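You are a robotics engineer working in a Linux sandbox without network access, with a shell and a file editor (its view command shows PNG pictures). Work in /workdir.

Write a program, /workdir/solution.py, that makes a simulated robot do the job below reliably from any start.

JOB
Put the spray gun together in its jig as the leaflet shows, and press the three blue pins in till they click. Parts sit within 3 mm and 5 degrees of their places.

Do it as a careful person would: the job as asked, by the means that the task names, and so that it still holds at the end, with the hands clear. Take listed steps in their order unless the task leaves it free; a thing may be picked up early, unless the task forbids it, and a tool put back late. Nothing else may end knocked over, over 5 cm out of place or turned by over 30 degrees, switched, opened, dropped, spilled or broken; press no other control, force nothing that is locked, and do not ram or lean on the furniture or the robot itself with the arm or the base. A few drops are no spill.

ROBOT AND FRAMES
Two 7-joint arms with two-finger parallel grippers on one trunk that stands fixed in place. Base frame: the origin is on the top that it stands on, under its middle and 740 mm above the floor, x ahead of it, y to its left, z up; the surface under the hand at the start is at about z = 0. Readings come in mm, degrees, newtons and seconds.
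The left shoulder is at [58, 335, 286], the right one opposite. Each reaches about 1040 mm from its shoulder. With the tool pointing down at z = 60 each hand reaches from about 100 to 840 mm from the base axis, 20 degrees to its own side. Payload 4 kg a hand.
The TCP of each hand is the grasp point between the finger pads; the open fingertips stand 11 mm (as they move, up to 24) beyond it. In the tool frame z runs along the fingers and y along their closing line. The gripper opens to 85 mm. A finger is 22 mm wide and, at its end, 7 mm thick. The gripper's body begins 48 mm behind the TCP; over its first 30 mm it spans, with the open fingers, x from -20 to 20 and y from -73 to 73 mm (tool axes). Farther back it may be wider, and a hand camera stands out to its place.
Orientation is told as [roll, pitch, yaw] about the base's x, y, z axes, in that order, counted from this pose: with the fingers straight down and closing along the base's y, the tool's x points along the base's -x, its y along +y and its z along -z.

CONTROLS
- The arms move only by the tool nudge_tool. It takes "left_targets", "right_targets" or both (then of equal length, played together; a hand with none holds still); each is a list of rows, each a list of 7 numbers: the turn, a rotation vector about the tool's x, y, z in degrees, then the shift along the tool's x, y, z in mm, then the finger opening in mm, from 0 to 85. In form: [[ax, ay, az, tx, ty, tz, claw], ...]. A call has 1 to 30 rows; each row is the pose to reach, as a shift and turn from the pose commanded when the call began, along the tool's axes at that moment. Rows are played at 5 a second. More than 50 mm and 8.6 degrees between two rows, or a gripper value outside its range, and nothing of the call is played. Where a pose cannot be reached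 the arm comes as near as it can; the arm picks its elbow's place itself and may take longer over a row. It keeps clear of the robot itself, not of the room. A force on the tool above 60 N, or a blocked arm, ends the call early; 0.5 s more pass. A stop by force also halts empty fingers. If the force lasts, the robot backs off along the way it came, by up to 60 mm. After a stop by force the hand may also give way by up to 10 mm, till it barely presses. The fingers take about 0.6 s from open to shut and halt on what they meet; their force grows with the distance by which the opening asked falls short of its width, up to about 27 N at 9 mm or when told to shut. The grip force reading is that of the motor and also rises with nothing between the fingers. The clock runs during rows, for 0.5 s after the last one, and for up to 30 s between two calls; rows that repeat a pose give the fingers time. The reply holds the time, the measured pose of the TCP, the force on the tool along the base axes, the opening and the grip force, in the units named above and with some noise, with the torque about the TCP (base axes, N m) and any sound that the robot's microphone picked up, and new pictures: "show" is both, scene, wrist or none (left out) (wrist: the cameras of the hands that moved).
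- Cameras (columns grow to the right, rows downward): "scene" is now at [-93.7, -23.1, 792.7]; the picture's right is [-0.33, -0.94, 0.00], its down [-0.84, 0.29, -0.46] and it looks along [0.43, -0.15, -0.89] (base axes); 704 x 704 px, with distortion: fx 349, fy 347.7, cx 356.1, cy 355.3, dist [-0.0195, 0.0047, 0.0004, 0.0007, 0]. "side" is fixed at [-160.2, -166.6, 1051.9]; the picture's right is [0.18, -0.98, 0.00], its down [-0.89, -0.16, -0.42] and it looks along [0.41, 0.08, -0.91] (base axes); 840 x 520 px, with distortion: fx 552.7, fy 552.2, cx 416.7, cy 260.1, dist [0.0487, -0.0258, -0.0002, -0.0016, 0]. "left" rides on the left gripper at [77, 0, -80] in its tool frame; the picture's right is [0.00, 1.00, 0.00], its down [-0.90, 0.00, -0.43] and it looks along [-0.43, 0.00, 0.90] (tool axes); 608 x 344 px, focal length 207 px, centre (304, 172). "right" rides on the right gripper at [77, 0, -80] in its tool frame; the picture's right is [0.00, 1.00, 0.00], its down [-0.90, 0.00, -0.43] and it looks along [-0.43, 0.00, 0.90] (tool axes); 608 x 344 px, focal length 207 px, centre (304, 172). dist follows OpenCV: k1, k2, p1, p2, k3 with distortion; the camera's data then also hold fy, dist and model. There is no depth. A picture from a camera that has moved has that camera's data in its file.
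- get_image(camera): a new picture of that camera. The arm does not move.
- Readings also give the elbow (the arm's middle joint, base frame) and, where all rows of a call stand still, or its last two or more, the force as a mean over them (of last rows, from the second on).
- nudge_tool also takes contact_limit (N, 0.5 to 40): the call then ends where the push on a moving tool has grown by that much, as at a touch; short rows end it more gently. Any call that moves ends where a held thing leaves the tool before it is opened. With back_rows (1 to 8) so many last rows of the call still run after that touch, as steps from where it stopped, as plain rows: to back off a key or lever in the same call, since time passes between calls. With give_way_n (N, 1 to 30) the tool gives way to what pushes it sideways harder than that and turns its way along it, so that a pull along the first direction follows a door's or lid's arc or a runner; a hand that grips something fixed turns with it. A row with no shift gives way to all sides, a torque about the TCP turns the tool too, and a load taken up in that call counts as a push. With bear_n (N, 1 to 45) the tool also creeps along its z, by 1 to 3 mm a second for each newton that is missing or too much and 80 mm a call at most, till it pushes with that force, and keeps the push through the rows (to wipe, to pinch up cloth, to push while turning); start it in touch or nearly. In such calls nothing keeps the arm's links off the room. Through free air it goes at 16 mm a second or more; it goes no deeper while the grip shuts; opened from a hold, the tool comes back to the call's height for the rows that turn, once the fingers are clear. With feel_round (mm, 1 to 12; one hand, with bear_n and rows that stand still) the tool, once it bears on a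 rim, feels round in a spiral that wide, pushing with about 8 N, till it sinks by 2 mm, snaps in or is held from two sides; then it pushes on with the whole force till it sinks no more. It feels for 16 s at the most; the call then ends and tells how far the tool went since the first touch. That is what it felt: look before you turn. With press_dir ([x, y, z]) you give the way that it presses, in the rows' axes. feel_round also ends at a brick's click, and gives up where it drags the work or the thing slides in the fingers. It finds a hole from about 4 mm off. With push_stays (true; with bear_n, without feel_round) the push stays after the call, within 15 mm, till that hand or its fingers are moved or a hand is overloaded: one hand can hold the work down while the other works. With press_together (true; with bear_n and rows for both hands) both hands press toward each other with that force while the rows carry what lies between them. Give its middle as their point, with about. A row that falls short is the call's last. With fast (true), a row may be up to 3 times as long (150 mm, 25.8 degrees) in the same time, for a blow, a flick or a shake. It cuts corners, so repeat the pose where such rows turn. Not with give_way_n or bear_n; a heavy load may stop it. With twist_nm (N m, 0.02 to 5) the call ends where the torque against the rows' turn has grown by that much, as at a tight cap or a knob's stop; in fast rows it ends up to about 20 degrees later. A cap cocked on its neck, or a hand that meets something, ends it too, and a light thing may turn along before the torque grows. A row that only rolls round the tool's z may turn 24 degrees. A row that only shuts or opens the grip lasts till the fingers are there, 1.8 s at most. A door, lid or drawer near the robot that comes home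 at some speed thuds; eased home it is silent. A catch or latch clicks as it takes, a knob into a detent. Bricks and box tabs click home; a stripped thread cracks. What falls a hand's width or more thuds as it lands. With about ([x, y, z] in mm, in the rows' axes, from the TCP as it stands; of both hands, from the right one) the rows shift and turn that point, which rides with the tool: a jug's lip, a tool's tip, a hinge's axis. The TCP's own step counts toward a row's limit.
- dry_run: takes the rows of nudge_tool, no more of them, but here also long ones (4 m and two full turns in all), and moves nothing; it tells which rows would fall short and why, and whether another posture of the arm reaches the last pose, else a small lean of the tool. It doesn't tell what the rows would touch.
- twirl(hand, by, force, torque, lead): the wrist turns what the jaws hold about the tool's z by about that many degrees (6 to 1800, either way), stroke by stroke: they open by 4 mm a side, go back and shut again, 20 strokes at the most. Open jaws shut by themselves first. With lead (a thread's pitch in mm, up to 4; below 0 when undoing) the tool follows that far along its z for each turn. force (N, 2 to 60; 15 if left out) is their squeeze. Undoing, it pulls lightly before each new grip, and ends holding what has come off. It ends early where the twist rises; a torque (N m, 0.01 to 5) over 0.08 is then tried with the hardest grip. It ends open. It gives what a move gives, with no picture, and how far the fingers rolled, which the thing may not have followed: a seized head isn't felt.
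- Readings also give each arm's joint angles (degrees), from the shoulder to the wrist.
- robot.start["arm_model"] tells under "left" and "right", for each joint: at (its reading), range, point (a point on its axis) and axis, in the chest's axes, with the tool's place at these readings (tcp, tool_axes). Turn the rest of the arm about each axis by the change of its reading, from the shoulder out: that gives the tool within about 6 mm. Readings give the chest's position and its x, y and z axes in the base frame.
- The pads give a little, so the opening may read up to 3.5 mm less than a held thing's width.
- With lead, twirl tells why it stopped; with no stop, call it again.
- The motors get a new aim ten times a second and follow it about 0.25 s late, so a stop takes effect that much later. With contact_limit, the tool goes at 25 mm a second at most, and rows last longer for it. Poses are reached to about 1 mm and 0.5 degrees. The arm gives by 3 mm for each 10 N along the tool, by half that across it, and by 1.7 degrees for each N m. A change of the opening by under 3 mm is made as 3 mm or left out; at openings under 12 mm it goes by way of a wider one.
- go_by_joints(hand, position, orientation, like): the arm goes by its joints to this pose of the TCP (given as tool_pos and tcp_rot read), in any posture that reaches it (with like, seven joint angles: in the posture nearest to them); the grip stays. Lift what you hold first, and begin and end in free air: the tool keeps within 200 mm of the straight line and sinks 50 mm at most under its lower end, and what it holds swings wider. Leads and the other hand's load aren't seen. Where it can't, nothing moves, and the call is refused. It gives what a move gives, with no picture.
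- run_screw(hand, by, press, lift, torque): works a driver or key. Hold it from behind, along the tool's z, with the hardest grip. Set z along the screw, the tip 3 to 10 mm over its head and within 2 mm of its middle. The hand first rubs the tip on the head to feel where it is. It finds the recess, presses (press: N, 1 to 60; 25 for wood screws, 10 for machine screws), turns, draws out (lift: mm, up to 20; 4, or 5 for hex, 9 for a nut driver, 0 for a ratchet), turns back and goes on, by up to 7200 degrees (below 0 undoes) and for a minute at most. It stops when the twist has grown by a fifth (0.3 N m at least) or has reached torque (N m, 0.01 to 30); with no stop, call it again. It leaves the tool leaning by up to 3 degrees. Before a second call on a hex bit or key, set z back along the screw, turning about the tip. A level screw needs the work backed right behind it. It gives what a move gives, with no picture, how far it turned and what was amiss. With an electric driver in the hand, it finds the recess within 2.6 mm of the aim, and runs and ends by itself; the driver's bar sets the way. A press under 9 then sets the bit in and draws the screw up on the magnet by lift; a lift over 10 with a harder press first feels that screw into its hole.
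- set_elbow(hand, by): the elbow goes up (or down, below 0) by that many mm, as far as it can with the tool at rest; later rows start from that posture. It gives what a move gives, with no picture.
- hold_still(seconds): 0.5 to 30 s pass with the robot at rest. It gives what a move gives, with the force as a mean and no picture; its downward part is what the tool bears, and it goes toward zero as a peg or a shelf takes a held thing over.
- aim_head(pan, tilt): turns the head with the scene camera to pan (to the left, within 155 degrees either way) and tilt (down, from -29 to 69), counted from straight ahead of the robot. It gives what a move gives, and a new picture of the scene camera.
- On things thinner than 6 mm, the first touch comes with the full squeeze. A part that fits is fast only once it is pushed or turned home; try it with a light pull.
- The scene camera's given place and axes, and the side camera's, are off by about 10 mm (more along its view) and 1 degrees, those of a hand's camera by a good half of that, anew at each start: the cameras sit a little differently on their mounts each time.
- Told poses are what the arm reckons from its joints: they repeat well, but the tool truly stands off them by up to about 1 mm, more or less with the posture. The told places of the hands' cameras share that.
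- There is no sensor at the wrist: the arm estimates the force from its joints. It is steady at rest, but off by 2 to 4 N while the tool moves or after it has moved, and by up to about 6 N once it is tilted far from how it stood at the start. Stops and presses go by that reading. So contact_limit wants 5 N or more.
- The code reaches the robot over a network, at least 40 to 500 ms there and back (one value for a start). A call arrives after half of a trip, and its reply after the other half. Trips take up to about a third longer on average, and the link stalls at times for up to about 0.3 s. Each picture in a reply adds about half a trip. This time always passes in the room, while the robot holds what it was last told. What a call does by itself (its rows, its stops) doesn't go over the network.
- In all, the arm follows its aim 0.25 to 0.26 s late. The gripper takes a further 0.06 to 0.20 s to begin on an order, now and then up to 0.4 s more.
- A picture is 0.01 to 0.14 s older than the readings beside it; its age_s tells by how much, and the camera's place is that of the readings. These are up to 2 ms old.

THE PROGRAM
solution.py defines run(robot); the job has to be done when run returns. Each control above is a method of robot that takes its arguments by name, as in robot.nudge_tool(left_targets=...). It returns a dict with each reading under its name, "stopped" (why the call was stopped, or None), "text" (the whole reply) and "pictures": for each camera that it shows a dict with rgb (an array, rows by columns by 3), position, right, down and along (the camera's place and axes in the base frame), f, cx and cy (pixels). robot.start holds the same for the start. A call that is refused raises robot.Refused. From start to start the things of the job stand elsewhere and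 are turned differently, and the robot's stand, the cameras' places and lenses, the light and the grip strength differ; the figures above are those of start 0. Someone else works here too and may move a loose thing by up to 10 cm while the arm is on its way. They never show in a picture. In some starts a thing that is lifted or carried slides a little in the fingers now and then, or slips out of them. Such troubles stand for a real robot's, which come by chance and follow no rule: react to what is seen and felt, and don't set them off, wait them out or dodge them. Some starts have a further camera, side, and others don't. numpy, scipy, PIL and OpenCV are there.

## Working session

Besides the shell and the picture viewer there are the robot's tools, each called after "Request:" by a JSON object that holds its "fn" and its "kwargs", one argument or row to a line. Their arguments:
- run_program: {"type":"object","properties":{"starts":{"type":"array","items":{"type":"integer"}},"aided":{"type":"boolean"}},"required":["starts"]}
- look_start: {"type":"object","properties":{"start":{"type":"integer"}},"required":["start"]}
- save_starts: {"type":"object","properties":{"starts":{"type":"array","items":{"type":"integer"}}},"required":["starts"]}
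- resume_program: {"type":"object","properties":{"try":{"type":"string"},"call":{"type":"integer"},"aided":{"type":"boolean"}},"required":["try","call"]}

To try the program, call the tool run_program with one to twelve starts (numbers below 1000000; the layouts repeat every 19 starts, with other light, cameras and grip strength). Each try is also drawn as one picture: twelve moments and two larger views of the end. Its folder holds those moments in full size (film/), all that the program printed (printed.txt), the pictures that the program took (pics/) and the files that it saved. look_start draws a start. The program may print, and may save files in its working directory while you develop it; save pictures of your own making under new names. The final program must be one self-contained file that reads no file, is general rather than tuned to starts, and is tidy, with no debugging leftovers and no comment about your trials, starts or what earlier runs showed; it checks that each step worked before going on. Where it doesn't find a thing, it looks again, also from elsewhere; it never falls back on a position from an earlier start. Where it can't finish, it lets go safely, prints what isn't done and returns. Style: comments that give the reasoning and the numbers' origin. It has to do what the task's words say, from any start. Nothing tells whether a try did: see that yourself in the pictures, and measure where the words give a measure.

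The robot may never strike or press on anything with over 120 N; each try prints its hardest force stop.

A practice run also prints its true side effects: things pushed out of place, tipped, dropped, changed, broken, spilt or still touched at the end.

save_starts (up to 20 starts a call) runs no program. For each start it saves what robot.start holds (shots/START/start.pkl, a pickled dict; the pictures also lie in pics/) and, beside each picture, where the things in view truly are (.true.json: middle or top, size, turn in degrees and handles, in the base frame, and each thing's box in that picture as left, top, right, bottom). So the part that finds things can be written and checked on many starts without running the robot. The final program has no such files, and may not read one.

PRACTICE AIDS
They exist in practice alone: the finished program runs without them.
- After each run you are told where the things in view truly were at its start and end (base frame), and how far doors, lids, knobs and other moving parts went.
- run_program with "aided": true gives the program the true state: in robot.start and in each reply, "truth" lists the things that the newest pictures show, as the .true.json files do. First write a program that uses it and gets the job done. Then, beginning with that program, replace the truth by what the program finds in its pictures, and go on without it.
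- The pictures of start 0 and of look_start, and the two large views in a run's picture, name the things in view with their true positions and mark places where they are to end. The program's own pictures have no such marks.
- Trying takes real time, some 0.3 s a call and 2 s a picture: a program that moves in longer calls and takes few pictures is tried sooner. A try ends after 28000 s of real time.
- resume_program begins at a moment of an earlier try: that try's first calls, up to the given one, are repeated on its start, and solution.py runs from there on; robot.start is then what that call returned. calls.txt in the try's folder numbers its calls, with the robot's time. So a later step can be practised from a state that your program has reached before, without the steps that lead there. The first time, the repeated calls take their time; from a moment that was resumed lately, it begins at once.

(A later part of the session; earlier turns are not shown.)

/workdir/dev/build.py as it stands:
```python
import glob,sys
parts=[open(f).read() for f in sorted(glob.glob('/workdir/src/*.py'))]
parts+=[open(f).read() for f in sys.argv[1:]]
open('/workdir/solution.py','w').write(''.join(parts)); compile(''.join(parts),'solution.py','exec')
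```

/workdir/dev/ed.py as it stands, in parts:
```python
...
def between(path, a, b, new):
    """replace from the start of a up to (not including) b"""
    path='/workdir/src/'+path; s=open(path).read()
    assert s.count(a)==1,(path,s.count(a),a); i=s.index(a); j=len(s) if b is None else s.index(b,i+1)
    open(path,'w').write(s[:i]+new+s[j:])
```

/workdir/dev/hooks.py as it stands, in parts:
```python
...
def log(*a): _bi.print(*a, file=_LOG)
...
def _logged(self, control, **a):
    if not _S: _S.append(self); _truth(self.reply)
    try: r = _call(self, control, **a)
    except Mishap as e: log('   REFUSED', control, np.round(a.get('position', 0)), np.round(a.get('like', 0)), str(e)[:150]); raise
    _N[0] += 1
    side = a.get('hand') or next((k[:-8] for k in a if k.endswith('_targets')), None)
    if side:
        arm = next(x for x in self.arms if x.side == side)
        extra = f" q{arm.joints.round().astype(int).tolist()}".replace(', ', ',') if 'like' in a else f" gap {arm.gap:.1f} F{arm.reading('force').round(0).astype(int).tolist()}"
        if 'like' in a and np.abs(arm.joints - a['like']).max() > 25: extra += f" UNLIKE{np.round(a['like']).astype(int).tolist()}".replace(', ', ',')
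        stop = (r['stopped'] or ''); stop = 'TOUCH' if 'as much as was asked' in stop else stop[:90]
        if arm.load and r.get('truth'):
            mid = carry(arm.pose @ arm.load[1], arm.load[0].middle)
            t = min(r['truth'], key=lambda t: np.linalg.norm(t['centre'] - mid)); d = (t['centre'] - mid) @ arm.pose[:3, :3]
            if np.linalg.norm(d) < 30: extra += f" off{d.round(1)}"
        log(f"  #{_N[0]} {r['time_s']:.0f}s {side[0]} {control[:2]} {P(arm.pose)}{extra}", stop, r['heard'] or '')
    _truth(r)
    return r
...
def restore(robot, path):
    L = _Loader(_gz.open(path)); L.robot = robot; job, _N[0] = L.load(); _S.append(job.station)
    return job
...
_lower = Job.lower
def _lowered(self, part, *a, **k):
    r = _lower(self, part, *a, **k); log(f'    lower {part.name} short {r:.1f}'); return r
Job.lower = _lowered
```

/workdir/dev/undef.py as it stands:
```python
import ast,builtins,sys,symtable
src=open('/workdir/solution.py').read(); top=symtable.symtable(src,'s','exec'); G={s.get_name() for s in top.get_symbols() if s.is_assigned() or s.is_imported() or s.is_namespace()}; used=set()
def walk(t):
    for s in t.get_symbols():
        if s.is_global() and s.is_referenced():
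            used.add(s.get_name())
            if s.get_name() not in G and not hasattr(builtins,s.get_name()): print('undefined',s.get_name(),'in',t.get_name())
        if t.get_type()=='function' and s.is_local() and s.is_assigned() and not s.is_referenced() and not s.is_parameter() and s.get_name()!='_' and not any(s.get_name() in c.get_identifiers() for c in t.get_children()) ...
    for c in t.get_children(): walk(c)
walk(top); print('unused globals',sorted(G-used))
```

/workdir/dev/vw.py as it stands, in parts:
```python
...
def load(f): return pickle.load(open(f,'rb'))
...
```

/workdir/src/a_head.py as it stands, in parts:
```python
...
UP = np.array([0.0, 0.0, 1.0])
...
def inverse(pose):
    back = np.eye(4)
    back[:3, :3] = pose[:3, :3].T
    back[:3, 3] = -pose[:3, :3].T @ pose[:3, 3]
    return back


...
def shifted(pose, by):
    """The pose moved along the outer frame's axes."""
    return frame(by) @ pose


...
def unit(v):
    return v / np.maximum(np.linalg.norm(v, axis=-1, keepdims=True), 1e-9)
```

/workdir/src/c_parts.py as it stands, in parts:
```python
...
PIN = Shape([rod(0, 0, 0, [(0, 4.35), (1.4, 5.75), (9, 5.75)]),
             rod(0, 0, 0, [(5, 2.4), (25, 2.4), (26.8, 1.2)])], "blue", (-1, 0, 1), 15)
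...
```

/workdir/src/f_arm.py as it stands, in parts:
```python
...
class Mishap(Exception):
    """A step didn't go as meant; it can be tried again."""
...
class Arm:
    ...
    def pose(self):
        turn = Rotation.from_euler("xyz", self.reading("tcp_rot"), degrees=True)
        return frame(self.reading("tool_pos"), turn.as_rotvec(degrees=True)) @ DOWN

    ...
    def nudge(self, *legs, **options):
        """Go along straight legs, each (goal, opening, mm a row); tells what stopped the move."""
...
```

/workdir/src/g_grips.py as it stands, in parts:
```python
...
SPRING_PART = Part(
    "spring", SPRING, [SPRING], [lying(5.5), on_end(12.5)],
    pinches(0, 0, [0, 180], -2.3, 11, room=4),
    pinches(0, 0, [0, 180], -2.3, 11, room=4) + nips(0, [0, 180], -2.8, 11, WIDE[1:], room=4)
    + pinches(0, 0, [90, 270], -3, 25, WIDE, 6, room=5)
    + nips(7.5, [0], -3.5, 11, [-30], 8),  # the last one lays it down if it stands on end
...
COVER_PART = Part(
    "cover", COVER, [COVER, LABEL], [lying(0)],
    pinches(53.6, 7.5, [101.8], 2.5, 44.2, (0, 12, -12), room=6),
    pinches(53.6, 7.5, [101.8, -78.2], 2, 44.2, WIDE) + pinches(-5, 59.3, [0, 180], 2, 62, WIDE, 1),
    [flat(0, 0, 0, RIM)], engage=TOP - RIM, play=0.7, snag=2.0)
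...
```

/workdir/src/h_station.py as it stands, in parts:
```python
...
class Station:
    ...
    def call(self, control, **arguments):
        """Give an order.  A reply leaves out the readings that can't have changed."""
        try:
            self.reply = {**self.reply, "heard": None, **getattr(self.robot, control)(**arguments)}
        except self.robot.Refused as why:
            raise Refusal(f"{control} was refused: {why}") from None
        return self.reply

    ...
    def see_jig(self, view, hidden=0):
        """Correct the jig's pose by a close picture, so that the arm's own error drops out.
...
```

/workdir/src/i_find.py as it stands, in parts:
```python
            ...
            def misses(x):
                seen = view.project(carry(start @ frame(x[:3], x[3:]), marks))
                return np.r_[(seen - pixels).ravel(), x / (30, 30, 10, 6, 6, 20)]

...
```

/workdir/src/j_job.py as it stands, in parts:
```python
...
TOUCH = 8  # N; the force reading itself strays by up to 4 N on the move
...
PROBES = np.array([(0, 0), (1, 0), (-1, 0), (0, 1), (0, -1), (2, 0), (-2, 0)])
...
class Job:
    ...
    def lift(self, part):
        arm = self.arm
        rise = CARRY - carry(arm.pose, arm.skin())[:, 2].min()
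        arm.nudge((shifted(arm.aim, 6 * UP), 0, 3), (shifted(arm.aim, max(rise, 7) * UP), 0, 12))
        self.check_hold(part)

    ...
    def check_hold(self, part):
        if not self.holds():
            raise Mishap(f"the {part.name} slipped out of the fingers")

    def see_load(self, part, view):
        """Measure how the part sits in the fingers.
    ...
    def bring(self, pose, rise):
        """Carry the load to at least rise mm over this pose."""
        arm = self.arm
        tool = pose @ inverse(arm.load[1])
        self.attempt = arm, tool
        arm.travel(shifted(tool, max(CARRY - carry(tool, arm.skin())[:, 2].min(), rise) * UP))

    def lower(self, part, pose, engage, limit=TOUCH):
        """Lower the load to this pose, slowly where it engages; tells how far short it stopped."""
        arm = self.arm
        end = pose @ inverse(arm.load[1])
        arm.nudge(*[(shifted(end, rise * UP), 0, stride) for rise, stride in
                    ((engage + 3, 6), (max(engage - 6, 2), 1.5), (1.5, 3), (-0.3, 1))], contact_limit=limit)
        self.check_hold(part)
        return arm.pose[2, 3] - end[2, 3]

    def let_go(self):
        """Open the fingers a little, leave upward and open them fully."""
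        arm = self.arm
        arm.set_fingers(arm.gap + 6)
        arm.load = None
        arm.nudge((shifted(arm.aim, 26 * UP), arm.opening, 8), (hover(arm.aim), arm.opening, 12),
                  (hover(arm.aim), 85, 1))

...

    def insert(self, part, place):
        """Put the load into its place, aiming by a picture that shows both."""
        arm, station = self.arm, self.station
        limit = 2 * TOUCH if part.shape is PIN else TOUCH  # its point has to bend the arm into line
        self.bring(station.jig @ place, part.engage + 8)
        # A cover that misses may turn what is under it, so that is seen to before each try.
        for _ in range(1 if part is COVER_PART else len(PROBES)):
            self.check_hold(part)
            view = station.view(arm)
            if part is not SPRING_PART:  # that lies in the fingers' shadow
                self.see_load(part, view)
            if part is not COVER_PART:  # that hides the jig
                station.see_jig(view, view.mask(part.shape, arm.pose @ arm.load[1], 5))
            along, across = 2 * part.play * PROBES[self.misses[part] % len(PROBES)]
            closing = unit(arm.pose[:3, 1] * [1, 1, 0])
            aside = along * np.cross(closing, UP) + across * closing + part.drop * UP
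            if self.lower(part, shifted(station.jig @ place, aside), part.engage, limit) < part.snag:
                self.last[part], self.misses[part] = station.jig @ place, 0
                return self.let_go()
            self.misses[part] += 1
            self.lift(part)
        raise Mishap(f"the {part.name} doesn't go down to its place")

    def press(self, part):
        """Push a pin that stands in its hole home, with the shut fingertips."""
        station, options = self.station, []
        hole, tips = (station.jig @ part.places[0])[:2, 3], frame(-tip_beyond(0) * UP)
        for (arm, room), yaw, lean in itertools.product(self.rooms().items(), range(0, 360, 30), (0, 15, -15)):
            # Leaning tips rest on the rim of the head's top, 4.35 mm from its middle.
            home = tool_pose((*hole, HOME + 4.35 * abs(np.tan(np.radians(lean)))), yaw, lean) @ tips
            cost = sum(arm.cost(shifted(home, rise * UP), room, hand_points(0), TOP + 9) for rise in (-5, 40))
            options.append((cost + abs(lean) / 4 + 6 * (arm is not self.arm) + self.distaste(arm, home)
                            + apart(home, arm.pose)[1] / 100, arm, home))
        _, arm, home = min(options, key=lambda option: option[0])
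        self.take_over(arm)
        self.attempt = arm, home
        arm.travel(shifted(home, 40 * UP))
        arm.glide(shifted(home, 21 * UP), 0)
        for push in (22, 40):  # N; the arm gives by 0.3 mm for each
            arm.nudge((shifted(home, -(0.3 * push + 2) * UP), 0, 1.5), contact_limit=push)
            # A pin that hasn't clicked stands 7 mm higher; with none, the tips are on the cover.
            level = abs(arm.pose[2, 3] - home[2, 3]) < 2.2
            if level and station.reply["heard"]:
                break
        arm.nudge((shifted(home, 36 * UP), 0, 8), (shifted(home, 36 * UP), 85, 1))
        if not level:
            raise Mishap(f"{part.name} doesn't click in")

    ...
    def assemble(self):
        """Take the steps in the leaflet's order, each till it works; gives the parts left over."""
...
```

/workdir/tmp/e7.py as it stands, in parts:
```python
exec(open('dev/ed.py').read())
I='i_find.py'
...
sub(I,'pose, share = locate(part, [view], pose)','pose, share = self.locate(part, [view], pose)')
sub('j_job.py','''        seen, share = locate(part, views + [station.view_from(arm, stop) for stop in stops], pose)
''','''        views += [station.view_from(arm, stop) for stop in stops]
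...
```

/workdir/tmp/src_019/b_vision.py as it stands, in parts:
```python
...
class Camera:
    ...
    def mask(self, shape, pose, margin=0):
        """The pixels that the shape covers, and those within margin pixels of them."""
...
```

```bash
cd /workdir; cat > dev/feel.py <<'E'

def _insert(self, part, place):
    arm, station = self.arm, self.station
    self.bring(station.jig @ place, part.engage + 8)
    view = station.view(arm); self.see_load(part, view)
    station.see_jig(view, view.mask(part.shape, arm.pose @ arm.load[1], 5))
    for along, across in _OFF:
        closing = unit(arm.pose[:3, 1] * [1, 1, 0])
        aside = along * np.cross(closing, UP) + across * closing
        short = self.lower(part, shifted(station.jig @ place, aside), part.engage, 8)
        if short > 2:
            t = station.reply['time_s']
            r = station.call("nudge_tool", **{arm.side + "_targets": [[0.] * 7] * 2}, bear_n=9, feel_round=4, press_dir=(-arm.aim[2, :3]).tolist())
            arm.aim = arm.pose
            log('   FEEL', along, across, round(r['time_s'] - t), 's', round(arm.pose[2, 3] - (station.jig @ place @ inverse(arm.load[1]))[2, 3], 1), r['text'].split('\n')[0][:260])
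        self.lift(part)
        station.view(arm)
    raise SystemExit
_OFF = [(0, 0), (2.5, 0), (0, 2.5), (0, -2.5), (-2.5, 0), (0, 0)]
Job.insert = _insert
def run(robot):
    job = restore(robot, '/workdir/runs/020_start27/ck100.pkl.gz')
    try: job.assemble()
    except SystemExit: pass
E
python3 dev/build.py dev/hooks.py dev/feel.py
```

```text
(no output)
```

Request:
{"fn": "resume_program", "kwargs": {
  "try": "020_start27",
  "call": 100,
  "aided": true
}}

```text
start 27: the program ran to its end; ended at 407 s after 46 calls; force stops 0; side effects: sg pin1 is still touched; picture: runs/021_start27/film.png
truly, at the start (base frame, mm): safety catch middle [105.0, 0.0, 10.0], turned -144.0 degrees; trigger middle [263.0, 24.0, 10.0], turned 89.0 degrees; gun valve middle [392.0, 163.0, 10.0], turned -98.0 degrees; gun cover middle [320.0, -436.0, 7.0], turned 40.0 degrees; trigger spring middle [402.0, 184.0, 25.0], turned -65.0 degrees; push pin middle [252.0, 331.0, 6.0], turned -65.0 degrees; push pin middle [156.0, -71.0, 6.0], turned -34.0 degrees; push pin middle [191.0, 86.0, 6.0], turned -107.0 degrees; leaflet middle [629.0, -100.0, 133.0], turned -90.0 degrees; pump manifold middle [440.0, 430.0, 28.0], turned -90.0 degrees; gun shell middle [364.0, -99.0, 20.0], turned -90.0 degrees; parts block middle [382.0, 175.0, 11.0], turned -65.0 degrees; plunger seal middle [340.0, 377.0, 5.0], turned -90.0 degrees; plunger seal middle [340.0, 441.0, 5.0], turned -90.0 degrees; brass ring middle [270.0, 377.0, 5.0], turned -90.0 degrees; brass ring middle [270.0, 441.0, 5.0], turned -90.0 degrees
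truly, at the end (base frame, mm): safety catch middle [298.0, -127.0, 19.0], turned -89.0 degrees; trigger middle [354.0, -98.0, 20.0], turned -90.0 degrees; gun valve middle [349.0, -77.0, 20.0], turned -89.0 degrees; gun cover middle [364.0, -98.0, 38.0], turned -89.0 degrees; trigger spring middle [419.0, -78.0, 20.0], turned -89.0 degrees; push pin middle [252.0, 331.0, 6.0], turned -65.0 degrees; push pin middle [419.0, -22.0, 61.0], turned -155.0 degrees; push pin middle [191.0, 86.0, 6.0], turned -107.0 degrees; gun shell middle [364.0, -99.0, 20.0], turned -89.0 degrees; parts block middle [382.0, 174.0, 11.0], turned -64.0 degrees; leaflet middle [629.0, -100.0, 133.0], turned -90.0 degrees; brass ring middle [270.0, 505.0, 5.0], turned -90.0 degrees; plunger seal middle [340.0, 505.0, 5.0], turned -90.0 degrees; brass ring middle [270.0, 441.0, 5.0], turned -90.0 degrees; ceramic plunger middle [340.0, 835.0, 20.0], turned -90.0 degrees; plunger seal middle [340.0, 377.0, 5.0], turned -90.0 degrees
```

```bash
cd /workdir; d=$(ls -d runs/021*); sed -n '/PLATE+GUN/,$p' $d/log.txt | grep -v "fit v" | cut -c1-330 | tail -50
```

```text
  #125 342s r nu (407.3,-27.4,61.6|10,-0,-30) gap 11.5 F[-1, 1, 4] off[-0.  -0.5 -0.2]  
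      TRUTH push pin [424, -25, 38, -159, 2]
    lower pin 1 short 0.5
  #126 344s r nu (407.5,-27.5,84.6|10,-0,-30) gap 11.5 F[0, 1, 1] off[ 0.1 -0.3 -0.3]  
      TRUTH push pin [424, -25, 61, -159, 2]
  #128 347s r nu (409.3,-27.1,66.0|10,-0,-30) gap 11.5 F[-2, 0, 2] off[-0.5  0.2 -0.7] TOUCH 
      TRUTH push pin [426, -24, 43, -159, 3]
    lower pin 1 short 4.9
  #129 351s r nu (408.8,-27.5,59.7|10,-0,-30) gap 11.5 F[-2, 0, 0] off[ 0.1 -0.2 -1.2] stopped in row 2 (right hand): it sank and bears again, or is held from two sides; the com 
      TRUTH push pin [425, -25, 37, -159, 5]
   FEEL 2.5 0 4 s -1.4 time_s: 351.2
  #130 353s r nu (409.1,-27.1,84.9|10,0,-30) gap 11.5 F[0, 1, 1] off[ 0.3  0.4 -1.2]  
      TRUTH push pin [425, -24, 62, -159, 5]
  #132 356s r nu (406.6,-25.1,66.9|10,-0,-30) gap 11.5 F[-2, -1, 2] off[ 1.  -0.5 -0.7] TOUCH 
      TRUTH push pin [422, -23, 43, -159, 8]
    lower pin 1 short 5.8
  #133 360s r nu (408.2,-25.7,60.0|10,-0,-31) gap 12.0 F[0, 0, 2] off[ 0.6  0.  -1.2] stopped in row 2 (right hand): it sank and bears again, or is held from two sides; the com 
      TRUTH push pin [424, -23, 37, -159, 10]
   FEEL 0 2.5 4 s -1.1 time_s: 360.4
  #134 362s r nu (408.4,-25.6,84.6|10,-0,-31) gap 12.0 F[-2, 0, 0] off[ 0.6 -0.1 -1.6]  
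      TRUTH push pin [424, -23, 62, -159, 10]
  #136 365s r nu (408.2,-29.8,66.4|10,0,-30) gap 12.0 F[-1, 2, 2] off[ 1.3 -0.8 -1.4] TOUCH 
      TRUTH push pin [423, -28, 43, -158, 13]
    lower pin 1 short 5.3
  #137 377s r nu (405.7,-28.8,59.8|10,0,-30) gap 12.0 F[-1, 1, 2] off[-2.  -0.2 -2.3] stopped in row 2 (right hand): it sank and bears again, or is held from two sides; the com 
      TRUTH safety catch [297, -127, 20, -90, 1]
      TRUTH push pin [423, -26, 39, -151, 2]
   FEEL 0 -2.5 12 s -1.3 time_s: 376.9
  #138 379s r nu (406.2,-29.0,85.5|10,0,-30) gap 12.0 F[-2, 2, 1] off[-1.8  0.1 -2.8]  
      TRUTH push pin [423, -26, 65, -151, 2]
  #140 382s r nu (404.8,-28.8,61.0|10,-0,-30) gap 12.0 F[-1, 2, -1] off[-2.4 -0.2 -3.1]  
      TRUTH push pin [422, -26, 41, -151, 2]
    lower pin 1 short -0.1
  #141 384s r nu (404.4,-27.9,84.8|10,0,-30) gap 12.0 F[-2, 1, 2] off[-1.4 -0.1 -2.7]  
      TRUTH push pin [421, -25, 64, -151, 2]
  #143 388s r nu (407.0,-28.0,63.1|10,0,-30) gap 12.0 F[-2, 0, 6] off[-2.1 -0.  -3.1]  
      TRUTH push pin [424, -25, 43, -151, 2]
    lower pin 1 short 2.0
  #144 405s r nu (401.4,-26.1,59.5|9,-1,-30) gap 12.0 F[-2, -8, 8] off[-3.4 -0.5 -2. ]  
      TRUTH push pin [420, -24, 39, -155, 8]
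   FEEL 0 0 17 s -1.6 time_s: 404.7
  #145 407s r nu (401.3,-24.6,81.2|10,-1,-29) gap 12.0 F[0, -6, -2] off[-3.  -0.  -2.7]  
      TRUTH gun cover [364, -98, 38, -89, 7]
      TRUTH push pin [419, -22, 61, -155, 7]
```

```bash
cd /workdir; python3 - <<'E'
exec(open('dev/ed.py').read())
between('j_job.py','''    def lower(self, part, pose, engage''','''    def let_go(''','''    def lower(self, part, pose, engage, limit=TOUCH):
        """Lower the load to this pose, slowly where it engages."""
        end = pose @ inverse(self.arm.load[1])
        legs = (engage + 3, 6), (max(engage - 6, 2), 1.5), (1.5, 3), (-0.3, 1)  # height, mm a row
        self.arm.nudge(*[(shifted(end, rise * UP), 0, stride) for rise, stride in legs], contact_limit=limit)
        self.check_hold(part)

''')
between('j_job.py','''    def insert(self, part, place):''','''    def press(''','''    def insert(self, part, place):
        """Put the load into its place, aiming by a picture that shows both."""
        arm, station = self.arm, self.station

        def is_down():
            self.check_hold(part)
            return (arm.pose @ arm.load[1] - station.jig @ place)[2, 3] < part.drop + part.snag

        # A cover that misses may turn what is under it, so that is seen to before each try.
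        for _ in range(1 if part is COVER_PART else len(PROBES)):
            self.bring(station.jig @ place, part.engage + 8)
            self.check_hold(part)
            view = station.view(arm)
            if part is not SPRING_PART:  # that lies in the fingers' shadow
                self.see_load(part, view)
            if part is not COVER_PART:  # that hides the jig
                station.see_jig(view, view.mask(part.shape, arm.pose @ arm.load[1], 5))
            along, across = 2 * part.play * PROBES[self.misses[part] % len(PROBES)]
            closing = unit(arm.pose[:3, 1] * [1, 1, 0])
            aside = along * np.cross(closing, UP) + across * closing + part.drop * UP
            # A pin's point has to bend the arm into line as it runs down the funnel of its hole.
            self.lower(part, shifted(station.jig @ place, aside), part.engage, TOUCH * (1 + (part.shape is PIN)))
            if part.shape is PIN and not is_down():
                arm.nudge((arm.aim, 0, 1), bear_n=9, feel_round=4, press_dir=(-arm.aim[2, :3]).tolist())
            if is_down():
                self.last[part], self.misses[part] = station.jig @ place, 0
                return self.let_go()
            self.misses[part] += 1
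            self.lift(part)
        raise Mishap(f"the {part.name} doesn't go down to its place")

''')
s=open('dev/hooks.py').read()
s=s.replace("""def _lowered(self, part, *a, **k):
    r = _lower(self, part, *a, **k); log(f'    lower {part.name} short {r:.1f}'); return r""","""def _lowered(self, part, pose, *a, **k):
    _lower(self, part, pose, *a, **k); r = (self.arm.pose @ self.arm.load[1] - pose)[2, 3]; log(f'    lower {part.name} short {r:.1f}'); return r""")
s=s.replace("        stop = (r['stopped'] or '')","        if 'feel_round' in a: extra += ' FEEL'\n        stop = (r['stopped'] or '')")
open('dev/hooks.py','w').write(s)
E
grep -h "lower trigger short [2-9]" -B4 runs/020_*/log.txt | grep " nu \|lower" | cut -c1-130 | head -24
```

```text
  #81 265s r nu (377.3,-195.7,41.1|174,-0,1) gap 12.5 F[0, 0, 4] off[-0.3  0.7  2.2] TOUCH 
    lower trigger short 2.9
  #80 216s r nu (371.1,-145.9,40.7|175,-0,16) gap 12.5 F[0, 0, 4] off[-0.9  0.2  1.2] TOUCH 
    lower trigger short 2.3
  #98 298s l nu (213.5,5.6,37.5|-22,0,0) gap 11.9 F[2, 0, 3] off[-1.   0.5  3.6] TOUCH 
    lower trigger short 8.8
```

```bash
cd /workdir; python3 dev/build.py dev/hooks.py; python3 dev/undef.py | grep -v "unused local"; rm -rf runs/00[1-9]_*/film runs/01[0-4]_*; du -sh runs
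```

```text
undefined self in top
undefined pose in top
unused globals ['_HELD', '_K', '_os', '_time', 'restore', 'toppled']
5.7G	runs
```

Request:
{"fn": "run_program", "kwargs": {
  "starts": [29,30,31,32,33,34,35,36,37],
  "aided": true
}}

```text
start 29: the program ran to its end; ended at 651 s after 224 calls; force stops 0; side effects: none; picture: runs/022_start29/film.png
truly, at the start (base frame, mm): safety catch middle [392.0, 200.0, 10.0], turned -9.0 degrees; trigger middle [159.0, -68.0, 10.0], turned -46.0 degrees; gun valve middle [373.0, 37.0, 10.0], turned -92.0 degrees; gun cover middle [326.0, -462.0, 7.0], turned -158.0 degrees; trigger spring middle [410.0, 73.0, 25.0], turned -109.0 degrees; push pin middle [93.0, 57.0, 6.0], turned 153.0 degrees; push pin middle [214.0, 219.0, 6.0], turned 30.0 degrees; push pin middle [499.0, -112.0, 6.0], turned -65.0 degrees; pump manifold middle [440.0, 330.0, 28.0], turned -90.0 degrees; leaflet middle [629.0, -200.0, 133.0], turned -90.0 degrees; gun shell middle [364.0, -199.0, 20.0], turned -90.0 degrees; plunger seal middle [340.0, 277.0, 5.0], turned -90.0 degrees; plunger seal middle [340.0, 341.0, 5.0], turned -90.0 degrees; plunger seal middle [340.0, 405.0, 5.0], turned -90.0 degrees; brass ring middle [270.0, 277.0, 5.0], turned -90.0 degrees; brass ring middle [270.0, 341.0, 5.0], turned -90.0 degrees
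truly, at the end (base frame, mm): safety catch middle [298.0, -227.0, 19.0], turned -90.0 degrees; trigger middle [354.0, -200.0, 20.0], turned -88.0 degrees; gun valve middle [349.0, -178.0, 20.0], turned -90.0 degrees; gun cover middle [364.0, -199.0, 27.0], turned -90.0 degrees; trigger spring middle [420.0, -178.0, 20.0], turned -90.0 degrees; push pin middle [298.0, -278.0, 25.0], turned 96.0 degrees; push pin middle [428.0, -261.0, 25.0], turned -91.0 degrees; push pin middle [422.0, -125.0, 25.0], turned -33.0 degrees; ceramic plunger middle [340.0, 735.0, 20.0], turned -90.0 degrees; ceramic plunger middle [340.0, 793.0, 20.0], turned -90.0 degrees; brass ring middle [270.0, 405.0, 5.0], turned -90.0 degrees; plunger seal middle [340.0, 405.0, 5.0], turned -90.0 degrees
#108 the fingers don't get down to the pin 1. | #173 the pin 2 doesn't seem to sit right. | #184 no hand can take the pin 3 as it lies. | #187 no hand can take the pin 3 as it lies. | #224 The spray gun is put together. [651s]

start 30: the program ran to its end; ended at 506 s after 182 calls; force stops 0; side effects: none; picture: runs/022_start30/film.png
truly, at the start (base frame, mm): safety catch middle [169.0, 239.0, 10.0], turned 97.0 degrees; trigger middle [369.0, 120.0, 10.0], turned -109.0 degrees; gun valve middle [382.0, 137.0, 10.0], turned -88.0 degrees; gun cover middle [362.0, -406.0, 7.0], turned 16.0 degrees; trigger spring middle [422.0, 232.0, 25.0], turned -90.0 degrees; push pin middle [103.0, -11.0, 6.0], turned 32.0 degrees; push pin middle [238.0, 254.0, 6.0], turned 95.0 degrees; push pin middle [211.0, 81.0, 6.0], turned -19.0 degrees; pump manifold middle [440.0, 430.0, 28.0], turned -90.0 degrees; gun shell middle [364.0, -99.0, 20.0], turned -90.0 degrees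; plunger seal middle [340.0, 441.0, 5.0], turned -90.0 degrees; plunger seal middle [340.0, 377.0, 5.0], turned -90.0 degrees; plunger seal middle [340.0, 505.0, 5.0], turned -90.0 degrees; leaflet middle [607.0, -135.0, 133.0], turned -89.0 degrees; brass ring middle [270.0, 441.0, 5.0], turned -90.0 degrees; brass ring middle [270.0, 377.0, 5.0], turned -90.0 degrees
truly, at the end (base frame, mm): safety catch middle [298.0, -126.0, 19.0], turned -91.0 degrees; trigger middle [355.0, -98.0, 20.0], turned -91.0 degrees; gun valve middle [349.0, -77.0, 20.0], turned -90.0 degrees; gun cover middle [365.0, -98.0, 27.0], turned -90.0 degrees; trigger spring middle [421.0, -78.0, 20.0], turned -90.0 degrees; push pin middle [298.0, -177.0, 25.0], turned -82.0 degrees; push pin middle [428.0, -161.0, 25.0], turned 147.0 degrees; push pin middle [423.0, -25.0, 25.0], turned 159.0 degrees; brass ring middle [270.0, 505.0, 5.0], turned -90.0 degrees; plunger seal middle [340.0, 505.0, 5.0], turned -90.0 degrees; brass ring middle [270.0, 441.0, 5.0], turned -90.0 degrees; ceramic plunger middle [340.0, 835.0, 20.0], turned -90.0 degrees; plunger seal middle [340.0, 441.0, 5.0], turned -90.0 degrees; brass ring middle [270.0, 377.0, 5.0], turned -90.0 degrees; ceramic plunger middle [340.0, 893.0, 20.0], turned -90.0 degrees
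#176 The spray gun is put together. [506s]

start 31: the program ran to its end; ended at 687 s after 226 calls; force stops 0; side effects: none; picture: runs/022_start31/film.png
truly, at the start (base frame, mm): safety catch middle [622.0, 123.0, 10.0], turned -6.0 degrees; trigger middle [791.0, 228.0, 10.0], turned 121.0 degrees; gun valve middle [745.0, -77.0, 10.0], turned -180.0 degrees; gun cover middle [209.0, 59.0, 7.0], turned -157.0 degrees; trigger spring middle [797.0, -57.0, 25.0], turned 167.0 degrees; push pin middle [712.0, 146.0, 6.0], turned 131.0 degrees; push pin middle [617.0, -83.0, 7.0], turned -30.0 degrees; push pin middle [716.0, -264.0, 6.0], turned -115.0 degrees; leaflet middle [465.0, -318.0, 133.0], turned -177.0 degrees; gun shell middle [501.0, -64.0, 20.0], turned -180.0 degrees; parts block middle [801.0, -36.0, 11.0], turned 167.0 degrees
truly, at the end (base frame, mm): safety catch middle [475.0, 3.0, 19.0], turned 179.0 degrees; trigger middle [502.0, -54.0, 20.0], turned 179.0 degrees; gun valve middle [524.0, -49.0, 20.0], turned 179.0 degrees; gun cover middle [502.0, -64.0, 27.0], turned 180.0 degrees; trigger spring middle [522.0, -119.0, 20.0], turned 180.0 degrees; push pin middle [575.0, -123.0, 25.0], turned 153.0 degrees; push pin middle [439.0, -128.0, 25.0], turned -170.0 degrees; push pin middle [424.0, 3.0, 26.0], turned -144.0 degrees; leaflet middle [465.0, -318.0, 133.0], turned -177.0 degrees; gun shell middle [502.0, -64.0, 20.0], turned 180.0 degrees
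#224 The spray gun is put together. [687s]

start 32: the program ran to its end; ended at 641 s after 221 calls; force stops 0; side effects: none; picture: runs/022_start32/film.png
truly, at the start (base frame, mm): safety catch middle [43.0, -84.0, 10.0], turned -141.0 degrees; trigger middle [196.0, 31.0, 10.0], turned -88.0 degrees; gun valve middle [278.0, 64.0, 10.0], turned -90.0 degrees; gun cover middle [244.0, -521.0, 7.0], turned 177.0 degrees; trigger spring middle [328.0, 126.0, 25.0], turned -85.0 degrees; push pin middle [146.0, 92.0, 6.0], turned -65.0 degrees; push pin middle [147.0, 202.0, 6.0], turned 81.0 degrees; push pin middle [76.0, 75.0, 6.0], turned -35.0 degrees; leaflet middle [503.0, -209.0, 133.0], turned -91.0 degrees; gun shell middle [264.0, -199.0, 20.0], turned -90.0 degrees; pump manifold middle [340.0, 330.0, 28.0], turned -90.0 degrees; parts block middle [306.0, 124.0, 11.0], turned -85.0 degrees; leaflet middle [529.0, 570.0, 133.0], turned -90.0 degrees; plunger seal middle [240.0, 277.0, 5.0], turned -90.0 degrees; plunger seal middle [240.0, 341.0, 5.0], turned -90.0 degrees; plunger seal middle [240.0, 405.0, 5.0], turned -90.0 degrees
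truly, at the end (base frame, mm): safety catch middle [197.0, -225.0, 19.0], turned -90.0 degrees; trigger middle [254.0, -198.0, 20.0], turned -90.0 degrees; gun valve middle [249.0, -176.0, 20.0], turned -90.0 degrees; gun cover middle [264.0, -198.0, 27.0], turned -90.0 degrees; trigger spring middle [320.0, -178.0, 20.0], turned -90.0 degrees; push pin middle [323.0, -125.0, 25.0], turned 97.0 degrees; push pin middle [197.0, -276.0, 25.0], turned 88.0 degrees; push pin middle [327.0, -261.0, 25.0], turned 60.0 degrees; ceramic plunger middle [240.0, 735.0, 20.0], turned -90.0 degrees; ceramic plunger middle [240.0, 793.0, 20.0], turned -90.0 degrees; ceramic plunger middle [240.0, 851.0, 20.0], turned -90.0 degrees; brass ring middle [170.0, 405.0, 5.0], turned -90.0 degrees; plunger seal middle [240.0, 405.0, 5.0], turned -90.0 degrees; leaflet middle [529.0, 570.0, 133.0], turned -90.0 degrees; brass ring middle [170.0, 341.0, 5.0], turned -90.0 degrees
#221 The spray gun is put together. [641s]

start 33: the program ran to its end; ended at 535 s after 186 calls; force stops 0; side effects: none; picture: runs/022_start33/film.png
truly, at the start (base frame, mm): safety catch middle [396.0, 206.0, 10.0], turned -64.0 degrees; trigger middle [166.0, -6.0, 10.0], turned -68.0 degrees; gun valve middle [327.0, 45.0, 10.0], turned -90.0 degrees; gun cover middle [275.0, -560.0, 7.0], turned 9.0 degrees; trigger spring middle [337.0, 131.0, 25.0], turned -91.0 degrees; push pin middle [72.0, 143.0, 6.0], turned -137.0 degrees; push pin middle [81.0, 93.0, 6.0], turned -180.0 degrees; push pin middle [561.0, 30.0, 6.0], turned -162.0 degrees; leaflet middle [563.0, -228.0, 133.0], turned -86.0 degrees; pump manifold middle [390.0, 330.0, 28.0], turned -90.0 degrees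; gun shell middle [314.0, -199.0, 20.0], turned -90.0 degrees; plunger seal middle [290.0, 277.0, 5.0], turned -90.0 degrees; parts block middle [315.0, 131.0, 11.0], turned -91.0 degrees; plunger seal middle [290.0, 341.0, 5.0], turned -90.0 degrees; plunger seal middle [290.0, 405.0, 5.0], turned -90.0 degrees; brass ring middle [220.0, 277.0, 5.0], turned -90.0 degrees
truly, at the end (base frame, mm): safety catch middle [248.0, -226.0, 19.0], turned -90.0 degrees; trigger middle [304.0, -198.0, 20.0], turned -90.0 degrees; gun valve middle [298.0, -177.0, 20.0], turned -90.0 degrees; gun cover middle [314.0, -199.0, 27.0], turned -90.0 degrees; trigger spring middle [369.0, -178.0, 20.0], turned -89.0 degrees; push pin middle [378.0, -261.0, 25.0], turned -89.0 degrees; push pin middle [372.0, -125.0, 25.0], turned -175.0 degrees; push pin middle [248.0, -277.0, 25.0], turned 4.0 degrees; brass ring middle [220.0, 405.0, 5.0], turned -90.0 degrees; plunger seal middle [290.0, 405.0, 5.0], turned -90.0 degrees
#186 The spray gun is put together. [535s]

start 34: the program ran to its end; ended at 502 s after 177 calls; force stops 0; side effects: none; picture: runs/022_start34/film.png
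truly, at the start (base frame, mm): safety catch middle [181.0, 148.0, 10.0], turned -64.0 degrees; trigger middle [262.0, -39.0, 10.0], turned -87.0 degrees; gun valve middle [328.0, 14.0, 10.0], turned -89.0 degrees; gun cover middle [167.0, -515.0, 7.0], turned -20.0 degrees; trigger spring middle [376.0, 70.0, 25.0], turned -86.0 degrees; push pin middle [167.0, 4.0, 6.0], turned 149.0 degrees; push pin middle [113.0, -105.0, 6.0], turned -86.0 degrees; push pin middle [473.0, 145.0, 6.0], turned 177.0 degrees; leaflet middle [569.0, -229.0, 133.0], turned -88.0 degrees; gun shell middle [314.0, -249.0, 20.0], turned -90.0 degrees; parts block middle [354.0, 69.0, 11.0], turned -86.0 degrees; pump manifold middle [390.0, 280.0, 28.0], turned -90.0 degrees; plunger seal middle [290.0, 227.0, 5.0], turned -90.0 degrees; plunger seal middle [290.0, 291.0, 5.0], turned -90.0 degrees; brass ring middle [220.0, 227.0, 5.0], turned -90.0 degrees; plunger seal middle [290.0, 355.0, 5.0], turned -90.0 degrees
truly, at the end (base frame, mm): safety catch middle [248.0, -276.0, 19.0], turned -90.0 degrees; trigger middle [304.0, -248.0, 20.0], turned -91.0 degrees; gun valve middle [299.0, -227.0, 20.0], turned -90.0 degrees; gun cover middle [314.0, -249.0, 27.0], turned -90.0 degrees; trigger spring middle [369.0, -228.0, 20.0], turned -90.0 degrees; push pin middle [373.0, -175.0, 25.0], turned 132.0 degrees; push pin middle [378.0, -311.0, 25.0], turned -57.0 degrees; push pin middle [248.0, -327.0, 25.0], turned -45.0 degrees; ceramic plunger middle [290.0, 685.0, 20.0], turned -90.0 degrees; ceramic plunger middle [290.0, 743.0, 20.0], turned -90.0 degrees; ceramic plunger middle [290.0, 801.0, 20.0], turned -90.0 degrees; brass ring middle [220.0, 355.0, 5.0], turned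 -90.0 degrees
#177 The spray gun is put together. [502s]

start 35: the program ran to its end; ended at 413 s after 176 calls; force stops 0; side effects: none; picture: runs/022_start35/film.png
truly, at the start (base frame, mm): safety catch middle [198.0, -173.0, 10.0], turned -65.0 degrees; trigger middle [324.0, -59.0, 10.0], turned -85.0 degrees; gun valve middle [363.0, -5.0, 10.0], turned -86.0 degrees; gun cover middle [353.0, -492.0, 7.0], turned -92.0 degrees; trigger spring middle [352.0, 73.0, 25.0], turned -87.0 degrees; push pin middle [370.0, 183.0, 6.0], turned 35.0 degrees; push pin middle [494.0, -136.0, 6.0], turned -160.0 degrees; push pin middle [160.0, -90.0, 6.0], turned -17.0 degrees; parts block middle [330.0, 72.0, 11.0], turned -87.0 degrees; pump manifold middle [440.0, 280.0, 28.0], turned -90.0 degrees; plunger seal middle [340.0, 227.0, 5.0], turned -90.0 degrees; brass ring middle [270.0, 227.0, 5.0], turned -90.0 degrees; leaflet middle [626.0, -234.0, 133.0], turned -89.0 degrees; plunger seal middle [340.0, 291.0, 5.0], turned -90.0 degrees; brass ring middle [270.0, 291.0, 5.0], turned -90.0 degrees; gun shell middle [364.0, -249.0, 20.0], turned -90.0 degrees
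truly, at the end (base frame, mm): safety catch middle [298.0, -274.0, 24.0], turned -91.0 degrees; trigger middle [354.0, -248.0, 25.0], turned -89.0 degrees; gun valve middle [363.0, -5.0, 10.0], turned -86.0 degrees; gun cover middle [353.0, -492.0, 7.0], turned -92.0 degrees; trigger spring middle [441.0, -177.0, 25.0], turned -115.0 degrees; push pin middle [370.0, 183.0, 6.0], turned 35.0 degrees; push pin middle [494.0, -136.0, 6.0], turned -160.0 degrees; push pin middle [160.0, -90.0, 6.0], turned -17.0 degrees; ceramic plunger middle [340.0, 801.0, 20.0], turned -90.0 degrees
#54 stopped (right hand): the held thing left the tool. | #65 the fingers didn't close on the spring. | #79 the spring slipped out of the fingers. | #88 the fingers don't get down to the spring. | #100 the spring isn't where it was. | #123 the spring isn't where it was. | #136 the fingers don't get down to the spring. | #159 the spring isn't where it was. | #165 the spring isn't where it was. | #172 the fingers don't get down to the spring. | #176 Not done: spring, valve, cover, pin 1, pin 2, pin 3 [412s]

start 36: the program ran to its end; ended at 626 s after 213 calls; force stops 0; side effects: none; picture: runs/022_start36/film.png
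truly, at the start (base frame, mm): safety catch middle [171.0, 49.0, 10.0], turned -69.0 degrees; trigger middle [203.0, -133.0, 10.0], turned -153.0 degrees; gun valve middle [377.0, 45.0, 10.0], turned -90.0 degrees; gun cover middle [279.0, -533.0, 7.0], turned 17.0 degrees; trigger spring middle [364.0, 51.0, 25.0], turned -87.0 degrees; push pin middle [538.0, 42.0, 6.0], turned 50.0 degrees; push pin middle [496.0, 229.0, 6.0], turned 101.0 degrees; push pin middle [444.0, 191.0, 6.0], turned -145.0 degrees; leaflet middle [600.0, -215.0, 133.0], turned -88.0 degrees; pump manifold middle [440.0, 330.0, 28.0], turned -90.0 degrees; gun shell middle [364.0, -199.0, 20.0], turned -90.0 degrees; plunger seal middle [340.0, 277.0, 5.0], turned -90.0 degrees; parts block middle [342.0, 50.0, 11.0], turned -87.0 degrees; plunger seal middle [340.0, 341.0, 5.0], turned -90.0 degrees; brass ring middle [270.0, 277.0, 5.0], turned -90.0 degrees; brass ring middle [270.0, 341.0, 5.0], turned -90.0 degrees
truly, at the end (base frame, mm): safety catch middle [297.0, -227.0, 19.0], turned -90.0 degrees; trigger middle [353.0, -198.0, 20.0], turned -90.0 degrees; gun valve middle [349.0, -177.0, 20.0], turned -90.0 degrees; gun cover middle [364.0, -199.0, 27.0], turned -90.0 degrees; trigger spring middle [420.0, -179.0, 20.0], turned -90.0 degrees; push pin middle [422.0, -126.0, 25.0], turned 101.0 degrees; push pin middle [427.0, -262.0, 25.0], turned 135.0 degrees; push pin middle [297.0, -278.0, 25.0], turned 143.0 degrees; brass ring middle [270.0, 405.0, 5.0], turned -90.0 degrees; plunger seal middle [340.0, 405.0, 5.0], turned -90.0 degrees
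#213 The spray gun is put together. [626s]

start 37: the program ran to its end; ended at 631 s after 217 calls; force stops 0; side effects: none; picture: runs/022_start37/film.png
truly, at the start (base frame, mm): safety catch middle [244.0, 172.0, 10.0], turned 172.0 degrees; trigger middle [131.0, -26.0, 10.0], turned -98.0 degrees; gun valve middle [277.0, -5.0, 10.0], turned -90.0 degrees; gun cover middle [393.0, -581.0, 7.0], turned -145.0 degrees; trigger spring middle [297.0, 73.0, 25.0], turned -87.0 degrees; push pin middle [106.0, 30.0, 6.0], turned -37.0 degrees; push pin middle [120.0, -245.0, 6.0], turned -86.0 degrees; push pin middle [31.0, -190.0, 6.0], turned 125.0 degrees; leaflet middle [507.0, -199.0, 133.0], turned -88.0 degrees; gun shell middle [264.0, -249.0, 20.0], turned -90.0 degrees; parts block middle [275.0, 71.0, 11.0], turned -87.0 degrees; pump manifold middle [340.0, 280.0, 28.0], turned -90.0 degrees; plunger seal middle [240.0, 227.0, 5.0], turned -90.0 degrees; brass ring middle [170.0, 227.0, 5.0], turned -90.0 degrees; plunger seal middle [240.0, 291.0, 5.0], turned -90.0 degrees; brass ring middle [170.0, 291.0, 5.0], turned -90.0 degrees
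truly, at the end (base frame, mm): safety catch middle [198.0, -276.0, 19.0], turned -90.0 degrees; trigger middle [254.0, -248.0, 20.0], turned -91.0 degrees; gun valve middle [249.0, -227.0, 20.0], turned -90.0 degrees; gun cover middle [264.0, -249.0, 27.0], turned -90.0 degrees; trigger spring middle [320.0, -229.0, 20.0], turned -90.0 degrees; push pin middle [198.0, -327.0, 25.0], turned 121.0 degrees; push pin middle [323.0, -175.0, 25.0], turned 112.0 degrees; push pin middle [328.0, -311.0, 25.0], turned 122.0 degrees; ceramic plunger middle [240.0, 801.0, 20.0], turned -90.0 degrees; brass ring middle [170.0, 355.0, 5.0], turned -90.0 degrees; plunger seal middle [240.0, 355.0, 5.0], turned -90.0 degrees; leaflet middle [529.0, 520.0, 133.0], turned -90.0 degrees
#49 the trigger isn't where it was. | #91 the valve doesn't seem to sit right. | #217 The spray gun is put together. [631s]
```

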